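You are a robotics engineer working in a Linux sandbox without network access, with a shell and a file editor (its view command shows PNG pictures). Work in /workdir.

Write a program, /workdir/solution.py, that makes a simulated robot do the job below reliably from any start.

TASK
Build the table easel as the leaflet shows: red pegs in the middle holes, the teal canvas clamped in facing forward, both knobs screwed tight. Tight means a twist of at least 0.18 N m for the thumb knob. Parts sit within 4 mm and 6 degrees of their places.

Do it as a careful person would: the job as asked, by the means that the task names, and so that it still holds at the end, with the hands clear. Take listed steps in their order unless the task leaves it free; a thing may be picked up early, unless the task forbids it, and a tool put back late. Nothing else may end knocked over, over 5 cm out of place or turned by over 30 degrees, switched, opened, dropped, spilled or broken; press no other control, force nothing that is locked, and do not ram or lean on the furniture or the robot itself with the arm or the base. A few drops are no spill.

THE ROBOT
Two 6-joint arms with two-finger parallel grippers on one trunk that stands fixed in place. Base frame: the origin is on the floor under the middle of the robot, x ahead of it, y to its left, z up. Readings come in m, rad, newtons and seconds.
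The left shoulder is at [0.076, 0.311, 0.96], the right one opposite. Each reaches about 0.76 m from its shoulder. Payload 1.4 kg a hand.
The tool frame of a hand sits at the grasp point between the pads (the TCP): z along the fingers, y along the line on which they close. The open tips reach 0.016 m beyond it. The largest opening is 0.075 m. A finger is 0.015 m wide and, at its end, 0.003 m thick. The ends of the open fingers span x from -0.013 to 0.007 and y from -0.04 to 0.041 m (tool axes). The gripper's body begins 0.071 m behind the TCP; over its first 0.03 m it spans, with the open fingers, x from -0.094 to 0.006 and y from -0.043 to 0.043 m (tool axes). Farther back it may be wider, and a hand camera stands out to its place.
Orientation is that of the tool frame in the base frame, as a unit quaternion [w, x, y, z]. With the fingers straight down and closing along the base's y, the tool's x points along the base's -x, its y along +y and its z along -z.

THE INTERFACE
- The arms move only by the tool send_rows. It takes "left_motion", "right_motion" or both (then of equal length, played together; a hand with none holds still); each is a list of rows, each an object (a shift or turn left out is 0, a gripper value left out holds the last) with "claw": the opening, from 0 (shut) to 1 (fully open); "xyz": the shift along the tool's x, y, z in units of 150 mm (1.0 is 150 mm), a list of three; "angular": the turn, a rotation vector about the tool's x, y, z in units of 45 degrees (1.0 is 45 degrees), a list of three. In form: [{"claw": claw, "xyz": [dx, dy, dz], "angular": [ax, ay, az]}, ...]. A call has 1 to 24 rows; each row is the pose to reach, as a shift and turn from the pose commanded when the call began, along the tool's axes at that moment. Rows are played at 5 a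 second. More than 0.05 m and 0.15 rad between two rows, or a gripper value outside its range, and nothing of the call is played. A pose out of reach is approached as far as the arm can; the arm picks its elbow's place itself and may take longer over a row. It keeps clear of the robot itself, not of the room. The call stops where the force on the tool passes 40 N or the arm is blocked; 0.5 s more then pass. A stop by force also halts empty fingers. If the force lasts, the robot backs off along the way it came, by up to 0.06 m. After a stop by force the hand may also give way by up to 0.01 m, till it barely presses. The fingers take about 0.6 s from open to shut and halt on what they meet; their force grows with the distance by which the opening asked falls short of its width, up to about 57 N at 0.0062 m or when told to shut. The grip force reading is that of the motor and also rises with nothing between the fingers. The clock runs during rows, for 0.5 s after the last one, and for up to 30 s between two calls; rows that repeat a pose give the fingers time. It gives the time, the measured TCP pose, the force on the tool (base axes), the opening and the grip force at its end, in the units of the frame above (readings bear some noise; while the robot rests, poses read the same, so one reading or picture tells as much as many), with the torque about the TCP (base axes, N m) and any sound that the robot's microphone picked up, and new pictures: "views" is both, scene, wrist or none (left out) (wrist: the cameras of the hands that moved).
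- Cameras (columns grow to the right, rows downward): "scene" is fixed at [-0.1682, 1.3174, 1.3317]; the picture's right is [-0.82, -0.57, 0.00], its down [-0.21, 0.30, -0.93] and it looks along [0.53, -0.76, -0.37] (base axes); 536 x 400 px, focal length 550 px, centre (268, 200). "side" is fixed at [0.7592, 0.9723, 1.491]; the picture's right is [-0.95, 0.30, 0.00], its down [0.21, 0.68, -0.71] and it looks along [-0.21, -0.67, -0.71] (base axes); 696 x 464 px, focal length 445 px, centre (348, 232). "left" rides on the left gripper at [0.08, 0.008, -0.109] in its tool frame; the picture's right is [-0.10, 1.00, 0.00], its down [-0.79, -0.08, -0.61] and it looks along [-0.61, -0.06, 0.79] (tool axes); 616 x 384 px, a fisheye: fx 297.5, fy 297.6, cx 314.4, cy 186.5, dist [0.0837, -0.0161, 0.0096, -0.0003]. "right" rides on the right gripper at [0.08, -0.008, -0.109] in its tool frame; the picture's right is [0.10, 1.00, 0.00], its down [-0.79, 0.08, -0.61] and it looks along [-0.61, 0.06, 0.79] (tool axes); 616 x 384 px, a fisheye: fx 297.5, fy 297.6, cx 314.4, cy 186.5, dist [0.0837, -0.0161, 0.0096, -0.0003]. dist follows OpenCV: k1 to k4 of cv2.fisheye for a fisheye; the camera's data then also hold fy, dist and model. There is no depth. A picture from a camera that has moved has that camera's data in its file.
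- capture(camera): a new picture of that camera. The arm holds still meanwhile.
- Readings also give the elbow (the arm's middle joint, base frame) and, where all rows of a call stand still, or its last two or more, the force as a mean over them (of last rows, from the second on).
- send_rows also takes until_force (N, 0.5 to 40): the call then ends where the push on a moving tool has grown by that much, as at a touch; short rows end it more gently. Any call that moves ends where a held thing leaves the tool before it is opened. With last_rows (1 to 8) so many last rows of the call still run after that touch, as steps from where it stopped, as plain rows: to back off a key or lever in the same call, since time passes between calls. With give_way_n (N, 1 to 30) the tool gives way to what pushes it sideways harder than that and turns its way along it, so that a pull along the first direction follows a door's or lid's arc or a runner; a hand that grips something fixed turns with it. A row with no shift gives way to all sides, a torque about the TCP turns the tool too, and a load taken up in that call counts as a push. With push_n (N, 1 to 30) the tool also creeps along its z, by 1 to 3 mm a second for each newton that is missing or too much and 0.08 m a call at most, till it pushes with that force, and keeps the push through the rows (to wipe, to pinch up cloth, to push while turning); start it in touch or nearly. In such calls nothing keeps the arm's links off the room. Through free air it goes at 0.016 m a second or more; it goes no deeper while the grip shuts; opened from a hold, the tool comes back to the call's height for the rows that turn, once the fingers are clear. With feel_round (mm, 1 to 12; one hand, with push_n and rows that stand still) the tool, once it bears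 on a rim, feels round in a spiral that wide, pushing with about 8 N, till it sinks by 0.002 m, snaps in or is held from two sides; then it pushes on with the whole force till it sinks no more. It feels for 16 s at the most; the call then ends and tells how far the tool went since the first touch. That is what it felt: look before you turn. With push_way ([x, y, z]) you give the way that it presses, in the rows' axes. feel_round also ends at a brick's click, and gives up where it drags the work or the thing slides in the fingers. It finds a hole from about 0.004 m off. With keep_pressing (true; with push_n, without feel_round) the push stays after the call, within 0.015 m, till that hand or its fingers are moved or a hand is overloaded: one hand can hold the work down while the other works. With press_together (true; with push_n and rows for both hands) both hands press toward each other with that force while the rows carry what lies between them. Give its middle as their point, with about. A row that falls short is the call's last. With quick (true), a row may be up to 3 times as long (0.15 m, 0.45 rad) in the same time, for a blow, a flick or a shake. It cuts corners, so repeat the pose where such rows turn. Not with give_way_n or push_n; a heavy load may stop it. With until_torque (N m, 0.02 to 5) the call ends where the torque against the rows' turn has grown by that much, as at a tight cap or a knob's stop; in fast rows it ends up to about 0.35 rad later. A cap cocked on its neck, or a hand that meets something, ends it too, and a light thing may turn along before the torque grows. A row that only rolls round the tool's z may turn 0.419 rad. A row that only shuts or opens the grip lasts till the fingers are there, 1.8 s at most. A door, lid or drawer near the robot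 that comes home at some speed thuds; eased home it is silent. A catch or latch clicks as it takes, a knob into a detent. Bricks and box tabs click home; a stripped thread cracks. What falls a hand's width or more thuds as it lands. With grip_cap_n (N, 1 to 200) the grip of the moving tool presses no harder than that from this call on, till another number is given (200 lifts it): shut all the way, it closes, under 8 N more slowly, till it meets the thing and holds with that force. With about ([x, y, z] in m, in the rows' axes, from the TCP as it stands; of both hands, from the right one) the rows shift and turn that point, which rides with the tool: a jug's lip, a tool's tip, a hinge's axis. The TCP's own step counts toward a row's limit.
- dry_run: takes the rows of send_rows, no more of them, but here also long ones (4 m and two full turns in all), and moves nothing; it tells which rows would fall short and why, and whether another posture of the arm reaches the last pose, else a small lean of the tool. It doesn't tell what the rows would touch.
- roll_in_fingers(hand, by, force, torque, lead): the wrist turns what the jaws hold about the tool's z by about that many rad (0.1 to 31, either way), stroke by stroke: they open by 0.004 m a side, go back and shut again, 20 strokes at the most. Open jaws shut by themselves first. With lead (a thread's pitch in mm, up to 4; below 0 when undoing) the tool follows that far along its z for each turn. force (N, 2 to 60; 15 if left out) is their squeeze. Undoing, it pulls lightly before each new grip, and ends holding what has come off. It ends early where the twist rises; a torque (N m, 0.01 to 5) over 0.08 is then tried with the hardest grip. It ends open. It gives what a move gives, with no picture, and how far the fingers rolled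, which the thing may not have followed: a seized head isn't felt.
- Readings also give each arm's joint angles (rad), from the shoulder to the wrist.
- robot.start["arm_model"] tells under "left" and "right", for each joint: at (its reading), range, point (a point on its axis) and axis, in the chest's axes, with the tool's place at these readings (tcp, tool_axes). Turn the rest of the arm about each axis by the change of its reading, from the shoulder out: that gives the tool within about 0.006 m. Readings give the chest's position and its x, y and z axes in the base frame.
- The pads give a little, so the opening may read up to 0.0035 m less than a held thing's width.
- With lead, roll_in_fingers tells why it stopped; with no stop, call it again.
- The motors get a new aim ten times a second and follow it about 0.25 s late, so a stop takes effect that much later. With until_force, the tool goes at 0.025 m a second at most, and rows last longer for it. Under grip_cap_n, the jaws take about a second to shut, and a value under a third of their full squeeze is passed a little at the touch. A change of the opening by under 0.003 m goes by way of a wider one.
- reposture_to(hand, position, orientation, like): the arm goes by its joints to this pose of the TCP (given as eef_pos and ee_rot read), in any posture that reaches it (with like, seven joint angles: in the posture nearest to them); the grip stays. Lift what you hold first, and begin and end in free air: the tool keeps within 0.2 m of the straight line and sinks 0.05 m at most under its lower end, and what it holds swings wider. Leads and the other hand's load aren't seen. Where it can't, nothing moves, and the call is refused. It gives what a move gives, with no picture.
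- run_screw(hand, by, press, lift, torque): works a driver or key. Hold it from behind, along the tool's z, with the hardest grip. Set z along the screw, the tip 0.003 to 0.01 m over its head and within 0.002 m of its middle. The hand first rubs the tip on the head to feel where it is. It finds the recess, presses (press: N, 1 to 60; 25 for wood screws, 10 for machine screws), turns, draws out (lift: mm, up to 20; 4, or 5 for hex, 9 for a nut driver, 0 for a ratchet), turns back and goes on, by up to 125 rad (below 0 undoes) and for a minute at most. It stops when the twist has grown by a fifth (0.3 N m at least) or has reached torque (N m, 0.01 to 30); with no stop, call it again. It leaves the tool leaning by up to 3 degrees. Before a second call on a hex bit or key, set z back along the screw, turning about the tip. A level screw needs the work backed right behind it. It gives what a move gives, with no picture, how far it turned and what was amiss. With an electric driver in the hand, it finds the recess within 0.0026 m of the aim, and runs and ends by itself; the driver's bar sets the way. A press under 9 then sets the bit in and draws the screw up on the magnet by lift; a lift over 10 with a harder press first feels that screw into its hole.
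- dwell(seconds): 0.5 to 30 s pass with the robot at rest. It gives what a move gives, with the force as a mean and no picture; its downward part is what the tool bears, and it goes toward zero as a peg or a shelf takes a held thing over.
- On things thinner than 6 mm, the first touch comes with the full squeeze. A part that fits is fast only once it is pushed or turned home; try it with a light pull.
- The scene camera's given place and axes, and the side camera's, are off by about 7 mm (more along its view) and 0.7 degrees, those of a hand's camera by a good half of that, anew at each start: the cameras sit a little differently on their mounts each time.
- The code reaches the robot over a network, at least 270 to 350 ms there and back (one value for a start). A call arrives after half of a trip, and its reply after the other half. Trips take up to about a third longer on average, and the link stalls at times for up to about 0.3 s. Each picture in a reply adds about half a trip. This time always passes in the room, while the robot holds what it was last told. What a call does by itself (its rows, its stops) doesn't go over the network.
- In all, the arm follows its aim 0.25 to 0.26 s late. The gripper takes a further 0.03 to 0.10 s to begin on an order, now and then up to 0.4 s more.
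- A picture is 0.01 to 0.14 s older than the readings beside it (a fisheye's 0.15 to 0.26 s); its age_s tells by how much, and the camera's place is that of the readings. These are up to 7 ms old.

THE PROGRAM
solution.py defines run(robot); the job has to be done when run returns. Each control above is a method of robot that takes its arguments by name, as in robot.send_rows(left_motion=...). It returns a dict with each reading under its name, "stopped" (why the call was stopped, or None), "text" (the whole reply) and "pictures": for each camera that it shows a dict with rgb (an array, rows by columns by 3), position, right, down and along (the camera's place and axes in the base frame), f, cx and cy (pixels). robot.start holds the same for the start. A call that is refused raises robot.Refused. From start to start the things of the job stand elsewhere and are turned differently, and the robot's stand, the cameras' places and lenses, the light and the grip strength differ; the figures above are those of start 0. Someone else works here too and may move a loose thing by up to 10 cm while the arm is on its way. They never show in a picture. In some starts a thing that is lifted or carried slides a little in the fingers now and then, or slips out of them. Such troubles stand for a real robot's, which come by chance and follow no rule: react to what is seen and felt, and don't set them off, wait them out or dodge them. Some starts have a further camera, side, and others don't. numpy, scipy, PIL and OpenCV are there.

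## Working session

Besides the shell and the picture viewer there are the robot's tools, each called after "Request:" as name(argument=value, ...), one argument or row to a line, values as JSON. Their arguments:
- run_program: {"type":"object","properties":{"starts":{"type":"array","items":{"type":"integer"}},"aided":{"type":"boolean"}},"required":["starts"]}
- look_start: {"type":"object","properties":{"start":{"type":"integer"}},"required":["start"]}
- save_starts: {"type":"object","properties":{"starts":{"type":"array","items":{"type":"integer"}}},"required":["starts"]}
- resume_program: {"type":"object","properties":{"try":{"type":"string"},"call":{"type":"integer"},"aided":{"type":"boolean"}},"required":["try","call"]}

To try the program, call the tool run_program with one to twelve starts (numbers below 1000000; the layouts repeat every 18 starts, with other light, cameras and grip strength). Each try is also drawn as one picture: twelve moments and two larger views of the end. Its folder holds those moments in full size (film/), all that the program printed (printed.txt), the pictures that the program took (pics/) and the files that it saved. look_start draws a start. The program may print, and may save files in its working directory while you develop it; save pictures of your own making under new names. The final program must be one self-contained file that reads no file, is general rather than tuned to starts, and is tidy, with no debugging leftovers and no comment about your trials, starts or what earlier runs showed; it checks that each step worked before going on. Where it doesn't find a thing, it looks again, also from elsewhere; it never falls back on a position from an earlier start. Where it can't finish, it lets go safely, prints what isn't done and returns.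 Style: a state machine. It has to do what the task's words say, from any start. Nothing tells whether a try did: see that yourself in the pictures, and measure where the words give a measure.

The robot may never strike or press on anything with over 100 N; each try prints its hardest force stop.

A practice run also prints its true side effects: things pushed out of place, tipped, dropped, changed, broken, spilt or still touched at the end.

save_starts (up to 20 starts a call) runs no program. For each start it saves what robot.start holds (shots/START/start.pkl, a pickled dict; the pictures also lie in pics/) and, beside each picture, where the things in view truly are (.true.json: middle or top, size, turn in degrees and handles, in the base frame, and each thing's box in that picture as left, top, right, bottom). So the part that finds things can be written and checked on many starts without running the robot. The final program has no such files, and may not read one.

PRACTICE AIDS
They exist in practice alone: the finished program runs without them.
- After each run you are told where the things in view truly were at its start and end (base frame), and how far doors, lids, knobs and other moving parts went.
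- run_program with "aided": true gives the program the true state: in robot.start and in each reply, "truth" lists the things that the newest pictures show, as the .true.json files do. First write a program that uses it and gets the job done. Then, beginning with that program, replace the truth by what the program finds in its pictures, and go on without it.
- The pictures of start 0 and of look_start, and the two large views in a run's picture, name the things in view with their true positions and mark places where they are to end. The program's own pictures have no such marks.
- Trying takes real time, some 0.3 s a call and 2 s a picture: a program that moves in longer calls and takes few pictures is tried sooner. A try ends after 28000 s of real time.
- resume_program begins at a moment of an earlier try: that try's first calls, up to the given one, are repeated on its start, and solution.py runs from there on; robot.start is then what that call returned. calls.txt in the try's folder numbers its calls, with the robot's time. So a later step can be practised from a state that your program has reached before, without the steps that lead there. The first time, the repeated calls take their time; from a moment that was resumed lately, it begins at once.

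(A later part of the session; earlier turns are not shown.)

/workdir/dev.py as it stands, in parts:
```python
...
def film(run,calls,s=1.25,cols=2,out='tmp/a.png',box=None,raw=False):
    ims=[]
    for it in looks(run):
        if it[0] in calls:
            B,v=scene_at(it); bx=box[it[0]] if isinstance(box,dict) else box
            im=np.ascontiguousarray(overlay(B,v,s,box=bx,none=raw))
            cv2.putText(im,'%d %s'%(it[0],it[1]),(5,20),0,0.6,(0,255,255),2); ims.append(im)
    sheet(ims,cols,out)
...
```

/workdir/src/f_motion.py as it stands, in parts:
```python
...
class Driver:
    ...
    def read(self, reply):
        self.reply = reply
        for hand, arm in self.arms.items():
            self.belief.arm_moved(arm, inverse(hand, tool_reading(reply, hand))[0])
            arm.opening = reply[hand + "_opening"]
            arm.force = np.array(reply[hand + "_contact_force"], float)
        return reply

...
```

```bash
cd /workdir; awk '/== FIT cup 10 call 906/,/== RECOVER cup 10 call 1011/' runs/022_start124/log.txt | cut -c1-200 | head -120
```

```text
== FIT cup 10 call 906 t 2248 cpu 306
  look l 909 foo 0.88/65 lea 0.83/79 led 0.88/80 can 0.62/43 cla 0.84/19 cup 0.63/16
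  look r 912 foo 0.80/63 lea 0.61/72 led 0.90/122 upr 0.93/19 upr 0.96/19 can 0.60/21 cla 0.97/28 cup 0.78/9
  look l 914 foo 0.91/74 lea 0.81/79 led 0.73/71 can 0.58/38 cla 0.86/10 cup 0.79/16
  look r 915 foo 0.76/63 lea 0.62/72 led 0.86/122 upr 0.91/18 upr 0.95/19 can 0.57/21 cla 0.97/28 cup 0.49/9
lined [  -2.3   -0.2    6.3   -0.2    0.1   -0.1] bias [  -0.7    0.5    2.9   -3.8   -0.1    0.8]
  look l 917 foo 0.91/75 lea 0.80/79 led 0.69/71 can 0.57/38 cla 0.95/10 cup 0.81/16
  look r 918 foo 0.76/63 lea 0.61/73 led 0.84/122 upr 0.92/18 upr 0.98/19 can 0.52/21 cla 0.99/28 cup 0.38/9
lined [  -1.7   -1.4    5.7   -0.4   -0.2   -0.2] bias [  -0.3    1.6    2.5   -2.1    1.0    1.1]
  look l 920 foo 0.92/77 lea 0.81/80 led 0.72/70 can 0.58/38 cla 0.94/9 cup 0.84/16
  look r 921 foo 0.78/65 lea 0.61/72 led 0.87/122 upr 0.88/18 upr 0.91/19 can 0.59/21 cla 0.98/28 cup 0.54/9
lined [  -2.7   -1.2    5.4   -0.1    0.0   -0.3] bias [   0.7    1.8    2.9   -2.2    1.5    1.1]
 in [   0.4   -3.8   17.2   -1.0   -0.8   -0.2]
 adv 13.2 [  -0.3   -4.0   16.7   -1.0   -0.6   -0.3]
 adv 12.7 [  -0.5   -3.5   16.1   -0.8   -0.4   -0.5]
 ring 1.5 [  -1.3   -4.8   15.1   -0.9   -0.5   -0.9]
 ring 2.5 [  -1.3   -4.0   14.8   -0.7   -0.1   -1.4]
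 ring 3.5 [  -1.1   -2.7   14.7   -0.5   -0.1   -0.8]
 ring 4.5 [  -1.3   -2.0   14.8    0.0   -0.0   -0.9]
 ring 2.0 [  -1.6   -1.9   14.6   -0.3   -0.2   -0.8]
 ring 3.0 [  -1.2   -1.9   14.5   -0.4   -0.4   -0.7]
  look r 933 foo 0.76/54 led 0.90/50 upr 0.95/9 upr 0.87/20 can 0.40/31 cla 0.85/77 rai 0.85/85 cup 0.57/7 peg 0.66/7
  look l 935 foo 0.86/82 lea 0.84/80 led 0.71/69 can 0.61/37 cla 0.70/7 cup 0.80/16
  look r 936 foo 0.74/55 led 0.87/54 upr 0.92/9 upr 0.86/20 can 0.37/32 cla 0.85/77 rai 0.87/85 cup 0.64/7 peg 0.62/7
lined [  -3.4   -1.7    4.1    0.2    0.2   -0.7] bias [   2.1    1.6    2.0   -1.3    2.4    1.8]
  look l 938 foo 0.88/77 lea 0.84/81 led 0.85/71 can 0.64/36 cla 0.73/7 cup 0.83/16
  look r 939 foo 0.73/55 led 0.85/60 upr 0.90/9 upr 0.85/20 can 0.36/31 cla 0.83/77 rai 0.87/85 cup 0.61/7 peg 0.59/8
lined [  -4.0   -2.0    4.1    2.0   -2.7   -1.1] bias [   3.4    1.5    1.6    0.0    4.7    3.9]
  look l 941 foo 0.91/77 lea 0.84/88 led 0.85/63 can 0.65/31 cla 0.81/7 cup 0.78/16
  look r 942 foo 0.72/55 led 0.83/63 upr 0.91/9 upr 0.84/20 can 0.38/31 cla 0.77/77 rai 0.89/85 cup 0.50/7 peg 0.69/8
lined [ -10.6   -5.0    4.3   -0.1    1.3   -1.5] bias [   6.7    2.6    2.3   -1.9    9.9    4.9]
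 in [  -5.3   -6.1   17.6   -0.9    0.0   -1.3]
 adv 13.6 [  -5.3   -5.3   18.1   -0.7    0.2   -1.2]
 adv 14.1 [  -5.6   -5.4   17.9   -0.8    0.4   -1.3]
 ring 1.5 [  -4.5   -6.3   17.8   -1.1   -0.1   -1.4]
 ring 2.5 [  -3.3   -5.9   17.6   -1.0   -0.4   -1.3]
 ring 3.5 [  -3.3   -5.7   17.5   -0.9   -0.2   -1.2]
 ring 4.5 [  -1.6   -4.4   17.3   -0.5   -0.5   -0.7]
 ring 2.0 [  -1.6   -5.9   16.8   -1.2   -0.8   -1.0]
 ring 3.0 [  -1.7   -5.4   16.6   -1.1   -0.5   -1.2]
  look l 954 foo 0.89/78 lea 0.82/87 led 0.81/68 can 0.65/33 cla 0.79/10 cup 0.78/16
  look r 955 foo 0.75/53 led 0.87/61 upr 1.00/5 upr 0.76/21 can 0.36/35 cla 0.84/78 rai 0.85/85 cup 0.68/7 peg 0.18/6
lined [  -9.4   -6.0    4.5   -0.3    0.2    0.5] bias [   7.9    3.3    1.9   -0.8   11.9    5.5]
  look l 957 foo 0.87/79 lea 0.80/90 led 0.81/67 can 0.62/33 cla 0.81/10 cup 0.81/16
  look r 958 foo 0.67/55 led 0.79/61 upr 0.98/5 upr 0.72/20 can 0.33/36 cla 0.85/68 rai 0.85/84 cup 0.65/7 peg 0.13/6
lined [  -9.0   -4.3    5.1    0.1    1.0   -0.7] bias [  10.2    4.6    2.5   -3.6   15.3    6.4]
  look l 960 foo 0.75/77 lea 0.79/90 led 0.78/67 can 0.55/34 cla 0.88/10 cup 0.80/16
  look r 961 foo 0.64/53 led 0.76/62 upr 0.97/7 upr 0.70/22 can 0.35/39 cla 0.86/67 rai 0.87/76 cup 0.68/7 peg 0.09/6
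lined [  -6.8   -3.4    5.2    0.1    0.6   -0.4] bias [  12.2    5.4    3.6   -6.0   17.6    7.1]
 in [  -1.5   -3.7   17.4   -0.9   -0.5   -0.7]
 adv 13.4 [  -2.0   -3.0   17.8   -0.6   -0.3   -0.6]
 adv 13.8 [  -1.6   -2.9   17.6   -0.6   -0.2   -0.4]
 ring 1.5 [  -0.7   -3.9   17.2   -1.0   -0.8   -0.6]
 ring 2.5 [  -0.2   -3.8   17.4   -1.0   -0.9   -0.3]
 ring 3.5 [   0.3   -3.7   17.5   -1.0   -0.7   -0.8]
 ring 4.5 [   0.8   -3.2   17.3   -0.7   -1.0   -0.5]
 ring 2.0 [   0.6   -3.8   17.4   -1.1   -0.8   -0.6]
 ring 3.0 [   0.4   -3.6   17.4   -1.1   -0.6   -0.6]
  look r 973 foo 0.53/66 led 0.75/40 upr 0.85/24 can 0.63/20 cla 0.74/73 rai 0.94/50 cup 0.33/5 peg 0.13/9 kno 0.40/9
  look l 975 foo 0.78/69 lea 0.74/83 led 0.79/66 can 0.60/35 cla 0.05/5 cup 0.82/16
  look r 976 foo 0.71/62 led 0.80/39 upr 0.78/20 can 0.76/57 cla 0.80/77 rai 0.94/57 cup 0.33/9 peg 0.06/7 kno 0.24/8
lined [ -12.0  -12.7    2.0   -1.0   -0.5    3.2] bias [  12.1    6.7    2.7   -8.0   19.5    7.8]
  look l 978 foo 0.82/73 lea 0.77/85 led 0.82/66 can 0.63/35 cup 0.81/16
  look r 979 foo 0.70/58 led 0.79/34 upr 0.93/16 can 0.75/57 cla 0.82/73 rai 0.94/55 cup 0.24/7 peg 0.04/7 kno 0.20/10
lined [ -10.6   -7.1    3.9   -0.5    0.4    1.6] bias [  13.2    7.1    3.2   -8.6   22.0    8.3]
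  look l 981 foo 0.84/74 lea 0.77/87 led 0.81/67 can 0.62/35 cup 0.79/16
  look r 982 foo 0.61/57 led 0.67/34 upr 0.98/15 can 0.73/56 cla 0.82/70 rai 0.96/53 cup 0.25/7 peg 0.10/7 kno 0.18/10
lined [  -9.6   -5.8    4.2   -0.2    0.2    1.3] bias [  14.6    8.5    3.5  -11.4   22.7    7.8]
 in [  -1.2   -3.0   18.3   -0.7   -0.7   -0.5]
 adv 14.3 [  -1.9   -2.5   18.6   -0.6   -0.2   -0.5]
 adv 14.6 [  -1.6   -1.2   19.1   -0.4   -0.1   -0.4]
 ring 1.5 [   0.2   -2.6   18.6   -0.8   -1.0   -0.4]
 ring 2.5 [   3.1   -2.5   19.0   -0.8   -1.6   -0.1]
 ring 3.5 [   3.0   -2.2   19.1   -0.8   -1.4    0.1]
 ring 4.5 [   2.7   -1.1   18.1   -0.4   -1.0    0.3]
 ring 2.0 [   2.6   -1.7   18.1   -0.7   -1.0   -0.0]
 ring 3.0 [   3.5   -1.5   18.0   -0.7   -1.6    0.4]
  look l 994 foo 0.83/75 lea 0.74/86 led 0.84/63 can 0.62/36 cup 0.78/16
  look r 995 foo 0.59/56 led 0.55/32 upr 0.93/14 can 0.64/56 cla 0.82/67 rai 0.96/51 cup 0.22/6 peg 0.12/7 kno 0.18/9
lined [ -10.0   -7.0    2.3   -0.7   -0.3    2.9] bias [  13.9    8.0    3.1  -10.6   22.9    7.7]
  look l 997 foo 0.89/79 lea 0.73/74 led 0.84/64 can 0.60/34 cup 0.79/16
  look r 998 foo 0.57/52 led 0.58/32 upr 0.98/12 can 0.75/54 cla 0.86/65 rai 0.94/50 cup 0.23/6 peg 0.15/7 kno 0.13/10
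lined [ -10.4   -5.5    2.7   -0.2    0.5    1.6] bias [  14.6    9.4    2.9  -14.0   24.2    7.2]
  look l 1000 foo 0.88/79 lea 0.73/68 led 0.84/64 can 0.62/34 cup 0.79/16
  look r 1001 foo 0.59/51 led 0.56/33 upr 0.98/10 can 0.72/54 cla 0.86/63 rai 0.95/48 cup 0.22/6 peg 0.08/7 kno 0.10/9
lined [  -9.8   -5.5    2.6   -0.2    0.5    1.2] bias [  15.2   11.0    1.9  -16.4   26.1    7.9]
 in [  -0.2   -2.2   17.2   -0.6   -0.7   -0.2]
 adv 13.2 [   3.4   -0.3   18.2   -0.4   -0.9    0.1]
 adv 14.2 [   3.3   -0.1   18.4   -0.4   -0.8    0.3]
 ring 1.5 [   5.2   -1.3   18.1   -0.8   -1.9    0.1]
 ring 2.5 [   5.0   -0.7   18.2   -0.7   -1.6    0.2]
 ring 3.5 [   4.9   -0.4   18.0   -0.5   -1.4    0.8]
 ring 4.5 [   8.1    0.6   17.8   -0.3   -1.8    1.0]
 ring 2.0 [   8.0    0.4   17.7   -0.5   -2.2    0.6]
 ring 3.0 [   8.0    1.0   17.3   -0.3   -1.9    0.9]
Trouble while trying to put the held part into its place: the cup does not go into its place
   at enter:2570 < install:2613 < fit:3474
== RECOVER cup 10 call 1011 t 2498 cpu 329
```

```bash
cd /workdir; export OMP_NUM_THREADS=1 OPENBLAS_NUM_THREADS=1; python3 -c "
exec(open('dev.py').read())
film('runs/022_start124',[909,912,914,915,933,941],1.25,2)
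"; cat src/h_plans.py
```

```text
from g_survey import *

# ---------------------------------------------------------------- where to take hold of the parts

TIP_REACH, TIP_HALF_WIDTH = 0.0154, 0.0065
LIFT = 0.04
HOVER = 0.018
CELL = 0.0025
BLOCK_SHIFT, BLOCK_TURN = 0.043, rad(26)
SKEWS = rad((8, 16, 24))
FIXED = ("peg block", "canvas block", "canvas", "leaflet")
EASEL_HEIGHT = 0.29
LINK_PIECE = Shape([turned((LINK_RADIUS, -LINK_RADIUS), (LINK_RADIUS, LINK_RADIUS))[::2]])


class Grasp:
    """The tool's pose in a part's frame, the part's width there, and how unwelcome it is."""

    def __init__(self, T, width, cost):
        self.T, self.width, self.cost = T, width, cost


def grasps(point, closing, up, tilts, below, width, cost=0.0):
    """Grasps of a point from above, tilted about the closing line, with the fingertips reaching
    so far below the point."""
    found = []
    for tilt in rad(tilts):
        z = -up * np.cos(tilt) + np.cross(closing, up) * np.sin(tilt)
        ahead = min((below - TIP_HALF_WIDTH * abs(np.sin(tilt))) / np.cos(tilt), TIP_REACH)
        found += [Grasp(frame(point + z * (ahead - TIP_REACH), z, s * closing), width,
                        cost + 0.02 * tilt ** 2) for s in BOTH]
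    return found


def edge_grasps(tilt, height):
    """Grasps of the canvas by the strips that stand out beside the uprights."""
    found = []
    for side, s in itertools.product(BOTH, BOTH):
        z = vec(-side * np.cos(tilt), 0, -np.sin(tilt))
        tip = vec(side * (0.0635 + TIP_HALF_WIDTH * np.sin(tilt)), 0, height)
        found.append(Grasp(frame(tip - TIP_REACH * z, z, s * EY), 0.016, 0.03 * tilt))
    return found


def corner_grasps(x, tilt):
    """Grasps of a runner of the foot by the corner that stands out behind the back bar."""
    z = vec(0, -np.sin(tilt), -np.cos(tilt))
    return [Grasp(frame(vec(x, 0.0926, 0.027) - (TIP_REACH + 0.0035) * z, z, s * EX), 0.028, 0.3)
            for s in BOTH]


TILTS = (-52, -45, -35, -20, 0, 20, 35, 45, 52)
SOME_TILTS = (-45, -22, 0, 22, 45)
GRASPS = {
    "upright": [g for z in (0.07, 0.085, 0.105, 0.13)
                for g in grasps(vec(0, 0, z), EX, EY, (-45, -30, -15, 0, 15, 30), 0.005, 0.020,
                                2 * abs(z - 0.085))],
    "peg": (grasps(vec(0, 0, 0.009), EX, EY, TILTS, 0.0065, 0.014)
            + grasps(vec(0, 0, -0.002), EZ, EY, (0, 20, 35, 45, 52), 0.0065, 0.036, 0.2)
            + grasps(vec(0, 0, 0.009), EX, EZ, (0, 15, 30, 45), 0.006, 0.014)),
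    "ledge": [g for x in (-0.11, -0.095, -0.08, -0.04, 0, 0.04, 0.08, 0.095, 0.11)
              for g in grasps(vec(x, 0, 0.007), EY, EZ, TILTS, 0.0055, 0.058, abs(x))],
    "canvas": [g for tilt in (0, 15, 30, 45, 60, 75, 90) for z in (0.06, 0.086)[tilt > 45:]
               for g in edge_grasps(rad(tilt), z)],
    "clamp": [g for x in (-0.055, -0.035, -0.015, 0, 0.015, 0.035, 0.055)
              for g in grasps(vec(x, 0, 0.010), EY, EZ, TILTS, 0.008, 0.048, 2 * abs(x))],
    "rail": [g for x in (0, 0.025, 0.05)
             for g in grasps(vec(x, 0, 0.006), EY, EZ, TILTS, 0.005, 0.022, 3 * x)],
    "knob": grasps(vec(0, 0, 0.012), EY, EZ, (0, 15, 25, 35, 45, 52), 0.007, 0.0275),
    "cup": grasps(vec(0, 0, 0.022), EY, EZ, (0, 20, 35, 45, 52), 0.006, 0.038),
    "foot": ([g for x in (-0.05, 0, 0.05)
              for g in grasps(vec(x, 0.0776, 0.02), EY, EZ, SOME_TILTS, 0.015, 0.030, abs(x) + 0.03)]
             + [g for x in (-0.099, 0.099) for y in (-0.088, 0.035)
                for g in grasps(vec(x, y, 0.02), EX, EZ, SOME_TILTS, 0.012, 0.028, 0.1)]
             + [g for x in (-0.099, 0.099) for tilt in (25, 38, 50) for g in corner_grasps(x, rad(tilt))]
             + [Grasp(BAR @ g.T, g.width, g.cost)
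                for g in grasps(vec(0, 0, -0.015), EY, EZ, SOME_TILTS[1:-1], 0.02, 0.038)]),
}


def opening_for(width, room_each_side):
    return min(width + 2 * room_each_side, FULL_OPENING)


def ease(spare):
    """What it is worth that the joints keep this far from their limits; below 0: not feasible."""
    return np.where(spare > 0.04, 0.3 + 0.7 * np.tanh(spare / 0.2), -1.0)


def nominal_spare(hand, poses):
    """The room that the joints have at these poses of the tool, leaving the arm's errors aside."""
    q, bend = inverse(hand, poses)
    return np.minimum(joint_room(q), bend - 0.1)


class Hold:
    """A way for an arm to hold a part: a grasp, the part's spin in it, and what it is worth."""

    def __init__(self, arm, grasp, spin, worth, skew=0.0):
        self.arm, self.grasp, self.spin, self.worth, self.skew = arm, grasp, spin, worth, skew
        self.T, self.gap = spin @ grasp.T, FAR

    def opening(self, room_each_side):
        return opening_for(self.grasp.width + 0.025 * abs(self.skew), room_each_side)


def best_worth(holds):
    return max((hold.worth for hold in holds), default=-1.0)


def reachable_holds(arm, kind, choices, path):
    """The holds, best first, with which the arm can follow this path of the part."""
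    if not choices:
        return []
    tools = SPINS[kind] @ np.array([g.T for g in choices])[:, None]
    Q, spare = arm.solve(np.array(path)[:, None, None] @ tools)
    worth = ease(spare.min(0)) - 0.03 * (Q[0, ..., 4:] ** 2).sum(-1)
    holds = [Hold(arm, choices[i], SPINS[kind][j], worth[i, j] - choices[i].cost)
             for i, j in np.argwhere(worth > 0)]
    return sorted(holds, key=lambda hold: -hold.worth)


def skewed_holds(arm, kind, choices, T, skew):
    """Holds with the jaws askew on a lying part, which turns into line as they shut."""
    holds, up = [], T[2, :3]
    for grasp in choices:
        spin = SPINS[kind][np.argmin((T @ SPINS[kind] @ grasp.T)[:, 2, 2]
                                     + np.abs((T @ SPINS[kind] @ grasp.T)[:, 2, 1]))]
        for spin in SPINS[kind] if len(SPINS[kind]) == 2 else [spin]:
            pivot = apply(spin @ grasp.T, 0.01 * EZ)
            spin = shift(*pivot) @ turn(up, skew) @ shift(*-pivot) @ spin
            worth = ease(arm.solve(np.array(pick_path(T)) @ spin @ grasp.T)[1].min())
            if worth > 0:
                holds.append(Hold(arm, grasp, spin, worth - grasp.cost - 0.8 * abs(skew), skew))
    return holds


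def off(T, distance):
    """The pose of a part that is drawn back from T along its own z axis."""
    return T @ shift(0, 0, distance)


def laid_flat(body, T):
    """The pose nearest to T in which the body lies on the table."""
    lying = LYING[body.kind]
    options = [T @ spin @ inv(lying) for spin in SPINS[body.kind]]
    best = max(options, key=lambda option: option[2, 2])
    level = turn(EZ, np.arctan2(best[1, 0] - best[0, 1], best[0, 0] + best[1, 1])) @ lying
    offset = apply(T, body.shape.middle) - apply(level, body.shape.middle)
    return moved(level, vec(offset[0], offset[1], TABLE_Z))


def pick_path(T, way=EZ):
    return [moved(T, z * way) for z in (0, 0.012, LIFT)]


def level_tools(kind, grasp):
    """The tool's poses for this grasp that come from above, with level jaws, as the part lies."""
    tools = SPINS[kind] @ grasp.T
    vertical = (LYING[kind] @ tools)[:, 2]
    return tools[(np.abs(vertical[:, 1]) < 0.2) & (vertical[:, 2] < 0.1)]


def fit_path(place, seat):
    return [off(seat, d) for d in np.linspace(0, place.entry + HOVER, 3 + int(place.entry / 0.04))]


def fitting_tools(place, earlier):
    """The grasps that can be had from the table, each with the tool's poses in the foot's frame
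    at which it leaves the hand clear of the easel all the way in."""
    standing = shift(0, 0, TABLE_Z)
    easel = [(SHAPES["foot"], standing)] + [(SHAPES[p.kind], standing @ p.local) for p in earlier]
    found = []
    for grasp in GRASPS[place.kind]:
        tools, opening = SPINS[place.kind] @ grasp.T, opening_for(grasp.width, 0.007)
        lying = standing @ LYING[place.kind] @ shift(0, 0, 0.006 * (place.kind == "canvas"))
        if hand_gaps(lying @ tools, opening, [], True).max() < 0.003:
            continue
        for T in fit_path(place, standing @ place.local):
            tools = tools[hand_gaps(T @ tools, opening, easel) > 0.002] if len(tools) else tools
        found += [(grasp, place.local @ tool, off(place.local, place.entry + HOVER) @ tool)
                  for tool in tools[::1 + len(tools) // 7]]
    return found


def fitting_worth(arm, tools, feet):
    """For each pose of the foot, the worth of the best of these tools for the arm."""
    spare = np.minimum(*(arm.solve(feet[:, None] @ np.array([tool[k] for tool in tools]))[1] for k in (1, 2)))
    return (ease(spare) - [tool[0].cost for tool in tools]).max(1)


def placed_as(bodies):
    return [(body.shape, body.pose) for body in bodies]


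def thinned(points):
    """One of the points for each small cell of space."""
    return points[np.unique(np.round(points / 0.012), axis=0, return_index=True)[1]]


def clearance_map(placed):
    """Over a grid on the table, the distance to the nearest of these placed shapes."""
    free = np.ones((480, 800), np.uint8)
    for shape, T in placed:
        for solid in shape.solids:
            cells = (apply(T, solid.corners)[:, 1::-1] + vec(0.9, 0)) / CELL
            cv2.fillConvexPoly(free, cv2.convexHull(np.round(cells).astype(np.int32)), 0)
    return cv2.distanceTransform(free, cv2.DIST_L2, 5) * CELL


def clearance_at(grid, x, y):
    return grid[np.clip(np.round(x / CELL).astype(int), 0, len(grid) - 1),
                np.clip(np.round((y + 0.9) / CELL).astype(int), 0, grid.shape[1] - 1)]


def homeness(block, poses):
    """Above 0 for the poses that are near enough to where a block stood at first."""
    E = inv(block.home) @ poses
    return np.minimum(1 - np.linalg.norm(E[..., :2, 3], axis=-1) / BLOCK_SHIFT,
                      1 - np.arcsin(np.minimum(np.abs(E[..., 1, 0]), 1)) / BLOCK_TURN)


def swept_by(hold, path):
    """The room that the hand takes along a part's path, and the arm at its start, as (shape, pose)."""
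    balls = link_balls(hold.arm.links(hold.arm.solve(path[0] @ hold.T)[0])[1])
    return ([(shape, T @ hold.T) for T in path for shape in (jaws(50), PALM, CAMERA)]
            + [(LINK_PIECE, shift(*ball)) for ball in balls if ball[2] < TABLE_Z + EASEL_HEIGHT + LINK_RADIUS])


class Planner:
    """Chooses arms, grasps and spots on the table. Holds that have failed are worth less."""

    def __init__(self, belief):
        self.belief, self.failed = belief, collections.Counter()

    def clear_holds(self, holds, body, path, least_gap, ignored=()):
        """Those of the holds that keep the hand clear of all else along the part's path; each
        is charged for coming close."""
        rest = self.belief.placed([body, *ignored, *self.belief.arms.values()])
        own = [(b.shape, path[0] @ inv(body.pose) @ b.pose) for b in self.belief.bodies
               if b is body or b.parent is body]
        found, groups = [], {}
        for hold in holds:
            groups.setdefault((hold.arm, hold.opening(0.007)), []).append(hold)
        for (arm, opening), group in groups.items():
            tips = lowest(jaws(round(opening * 1000)), path[0] @ np.array([hold.T for hold in group]))
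            group = [hold for hold, z in zip(group, tips) if z > -0.0015]
            for T in path:
                if not group:
                    break
                Q = arm.solve(T @ np.array([hold.T for hold in group]))[0]
                gaps = Room(arm, opening, rest + own * (T is path[0])).gaps(Q, True)
                for hold, gap in zip(group, gaps):
                    hold.gap = min(gap, hold.gap)
                group = [hold for hold in group if hold.gap > least_gap]
            for hold in group:
                hold.worth -= 60 * max(0.0065 - hold.gap, 0) + 0.25 * self.failed[body, arm, hold.grasp]
            found += group
        return sorted(found, key=lambda hold: -hold.worth)

    def holds_along(self, body, path, least_gap, choices=None, arms=None, ignored=()):
        holds = [hold for arm in arms or self.belief.arms.values()
                 for hold in reachable_holds(arm, body.kind, choices or GRASPS[body.kind], path)]
        return self.clear_holds(holds, body, path, least_gap, ignored)

    def picks(self, body, T, **options):
        """The ways to pick the body up, or to set it down, at the pose T."""
        return self.holds_along(body, pick_path(T), 0.003, **options)

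    def fittings(self, body, place, **options):
        """The ways to hold the body while it goes into its place."""
        seat = self.belief.foot.pose @ place.local
        return self.holds_along(body, fit_path(place, seat), 0.0008, **options)

    def all_picks(self, body, ignored=()):
        """The ways to pick the body up where it is; if none is easy, also those with the jaws askew."""
        picks = self.picks(body, body.pose, ignored=ignored)
        if body.pose[2, 2] > 0.9 and body.kind in ROUND or best_worth(picks) > 0.7 and body.kind != "canvas":
            return picks
        choices = [grasp for grasp in GRASPS[body.kind] if grasp.width == GRASPS[body.kind][0].width]
        holds = [hold for arm in self.belief.arms.values() for skew in SKEWS for s in BOTH
                 for hold in skewed_holds(arm, body.kind, choices, body.pose, s * skew)]
        picks += self.clear_holds(holds, body, pick_path(body.pose), 0.003, ignored)
        block = self.belief.block_under(body)
        for pick in picks if block else []:
            pick.worth -= self.harm(block, body.pose @ pick.T @ inv(body.pose @ pick.grasp.T) @ block.pose)
        return sorted(picks, key=lambda hold: -hold.worth)

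    def harm(self, block, T):
        """How bad it is if a block is turned to this pose, away from its place or toward loose parts."""
        gaps = [shape_gap(block.shape, np.array([block.pose, T]), b.shape, b.pose, 0.05) for b in self.movable(block)]
        crowding = max(before - after for before, after in gaps)
        return np.clip(0.25 - homeness(block, T), 0, 0.3) + 0.3 * (homeness(block, T) < 0) + np.clip(40 * crowding, 0, 0.4)

    def movable(self, body):
        """The things on the table, other than this body, that may be put elsewhere."""
        return [b for b in self.belief.bodies if b is not body and b.parent is None and b.kind not in FIXED]

    def blockers(self, body, hold, path):
        """The movable things that stand in the way of a hold along the body's path."""
        Q = hold.arm.solve(np.array(path) @ hold.T)[0]
        return [other for other in self.movable(body) if Room(
            hold.arm, hold.opening(0.007), [(b.shape, b.pose) for b in self.belief.bodies
                                            if b is other or b.parent is other]).gaps(Q, True).min() < hold.gap - 1e-4]

    def any_hold(self, kind):
        return [Hold(arm, grasp, np.eye(4), 1.0) for arm in self.belief.arms.values() for grasp in GRASPS[kind]]

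    @staticmethod
    def pairs(picks, ends):
        """Picks that suit one of the holds at the other end, best first, with what both are worth."""
        best = {(hold.arm, hold.grasp): hold.worth for hold in ends[::-1]}
        found = [(min(pick.worth, best[pick.arm, pick.grasp]) + 0.2 * (pick.worth + best[pick.arm, pick.grasp]), pick)
                 for pick in picks if (pick.arm, pick.grasp) in best]
        return sorted(found, key=lambda item: -item[0])

    def free_spots(self, body, keep_out):
        """Poses at which the body would lie on the table with room all round, and that room."""
        random, table, count = self.belief.random, self.belief.table, int(2000 + 1e5 * body.shape.radius)
        poses = np.tile(np.eye(4), (count, 1, 1))
        poses[:, :3, :3] = axis_turns(2, random.uniform(-np.pi, np.pi, count))
        poses[:, :3, 3] = random.uniform((0.22, -0.45, TABLE_Z), (0.72, 0.7, TABLE_Z), (count, 3))
        poses[:count // 10] = laid_flat(body, body.last_rest) @ inv(LYING[body.kind]) @ np.array(
            [flat(*random.normal(0, 0.01, 2), 0, random.normal(0, 0.1)) for _ in range(count // 10)])
        poses[:, 2, 3] = TABLE_Z
        poses = poses @ LYING[body.kind]
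        grid = clearance_map(self.belief.placed([body, *self.belief.arms.values()]))
        for point in thinned(body.shape.probes):
            points = poses[:, :3] @ np.r_[point, 1]
            poses = poses[(table.depth(points) < -0.025) & (clearance_at(grid, *points.T[:2]) > 0.01)]
        poses = poses[:1500]
        room = np.full(len(poses), 0.05)
        for shape, T in self.belief.placed([body]) + list(keep_out):
            room = np.minimum(room, shape_gap(body.shape, poses, shape, T, 0.05))
            poses, room = poses[room > 0.012], room[room > 0.012]
        return poses, room

    @staticmethod
    def reach_at(kind, spots, holds):
        """For each spot, the worth of the best of these holds there, by the arms' reach alone."""
        worth = np.full(len(spots), -1.0)
        best = {(hold.arm, hold.grasp): hold.worth for hold in holds[::-1]}
        for (arm, grasp), value in best.items():
            tools = level_tools(kind, grasp)
            if len(tools):
                spare = nominal_spare(arm.hand, spots[:, None] @ tools).max(1)
                worth = np.maximum(worth, np.minimum(ease(spare) - grasp.cost, value))
        return worth

    def stopover(self, body, picks, uses, keep_out=()):
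        """A pick and a spot on the table from which the body can be taken up again with one of
        the holds that are of use, as (worth, pick, spot); None if there is none."""
        spots, room = self.free_spots(body, keep_out)
        worth = np.minimum(self.reach_at(body.kind, spots, picks), self.reach_at(body.kind, spots, uses))
        far = np.linalg.norm(spots[:, :3, 3] - body.pose[:3, 3], axis=1)
        found, choices = [], list({hold.grasp: None for hold in picks + uses})
        for k in np.argsort(-(worth + 4 * room - 0.1 * far))[:min(40, np.sum(worth > 0))]:
            there = self.picks(body, spots[k], choices=choices)
            before, after = self.pairs(picks, there), self.pairs(there, uses)
            if before and after:
                found.append((min(before[0][0], after[0][0]) + 4 * room[k] - 0.2, before[0][1], spots[k]))
            if len(found) == 4:
                break
        return max(found, key=lambda item: item[0], default=None)
```

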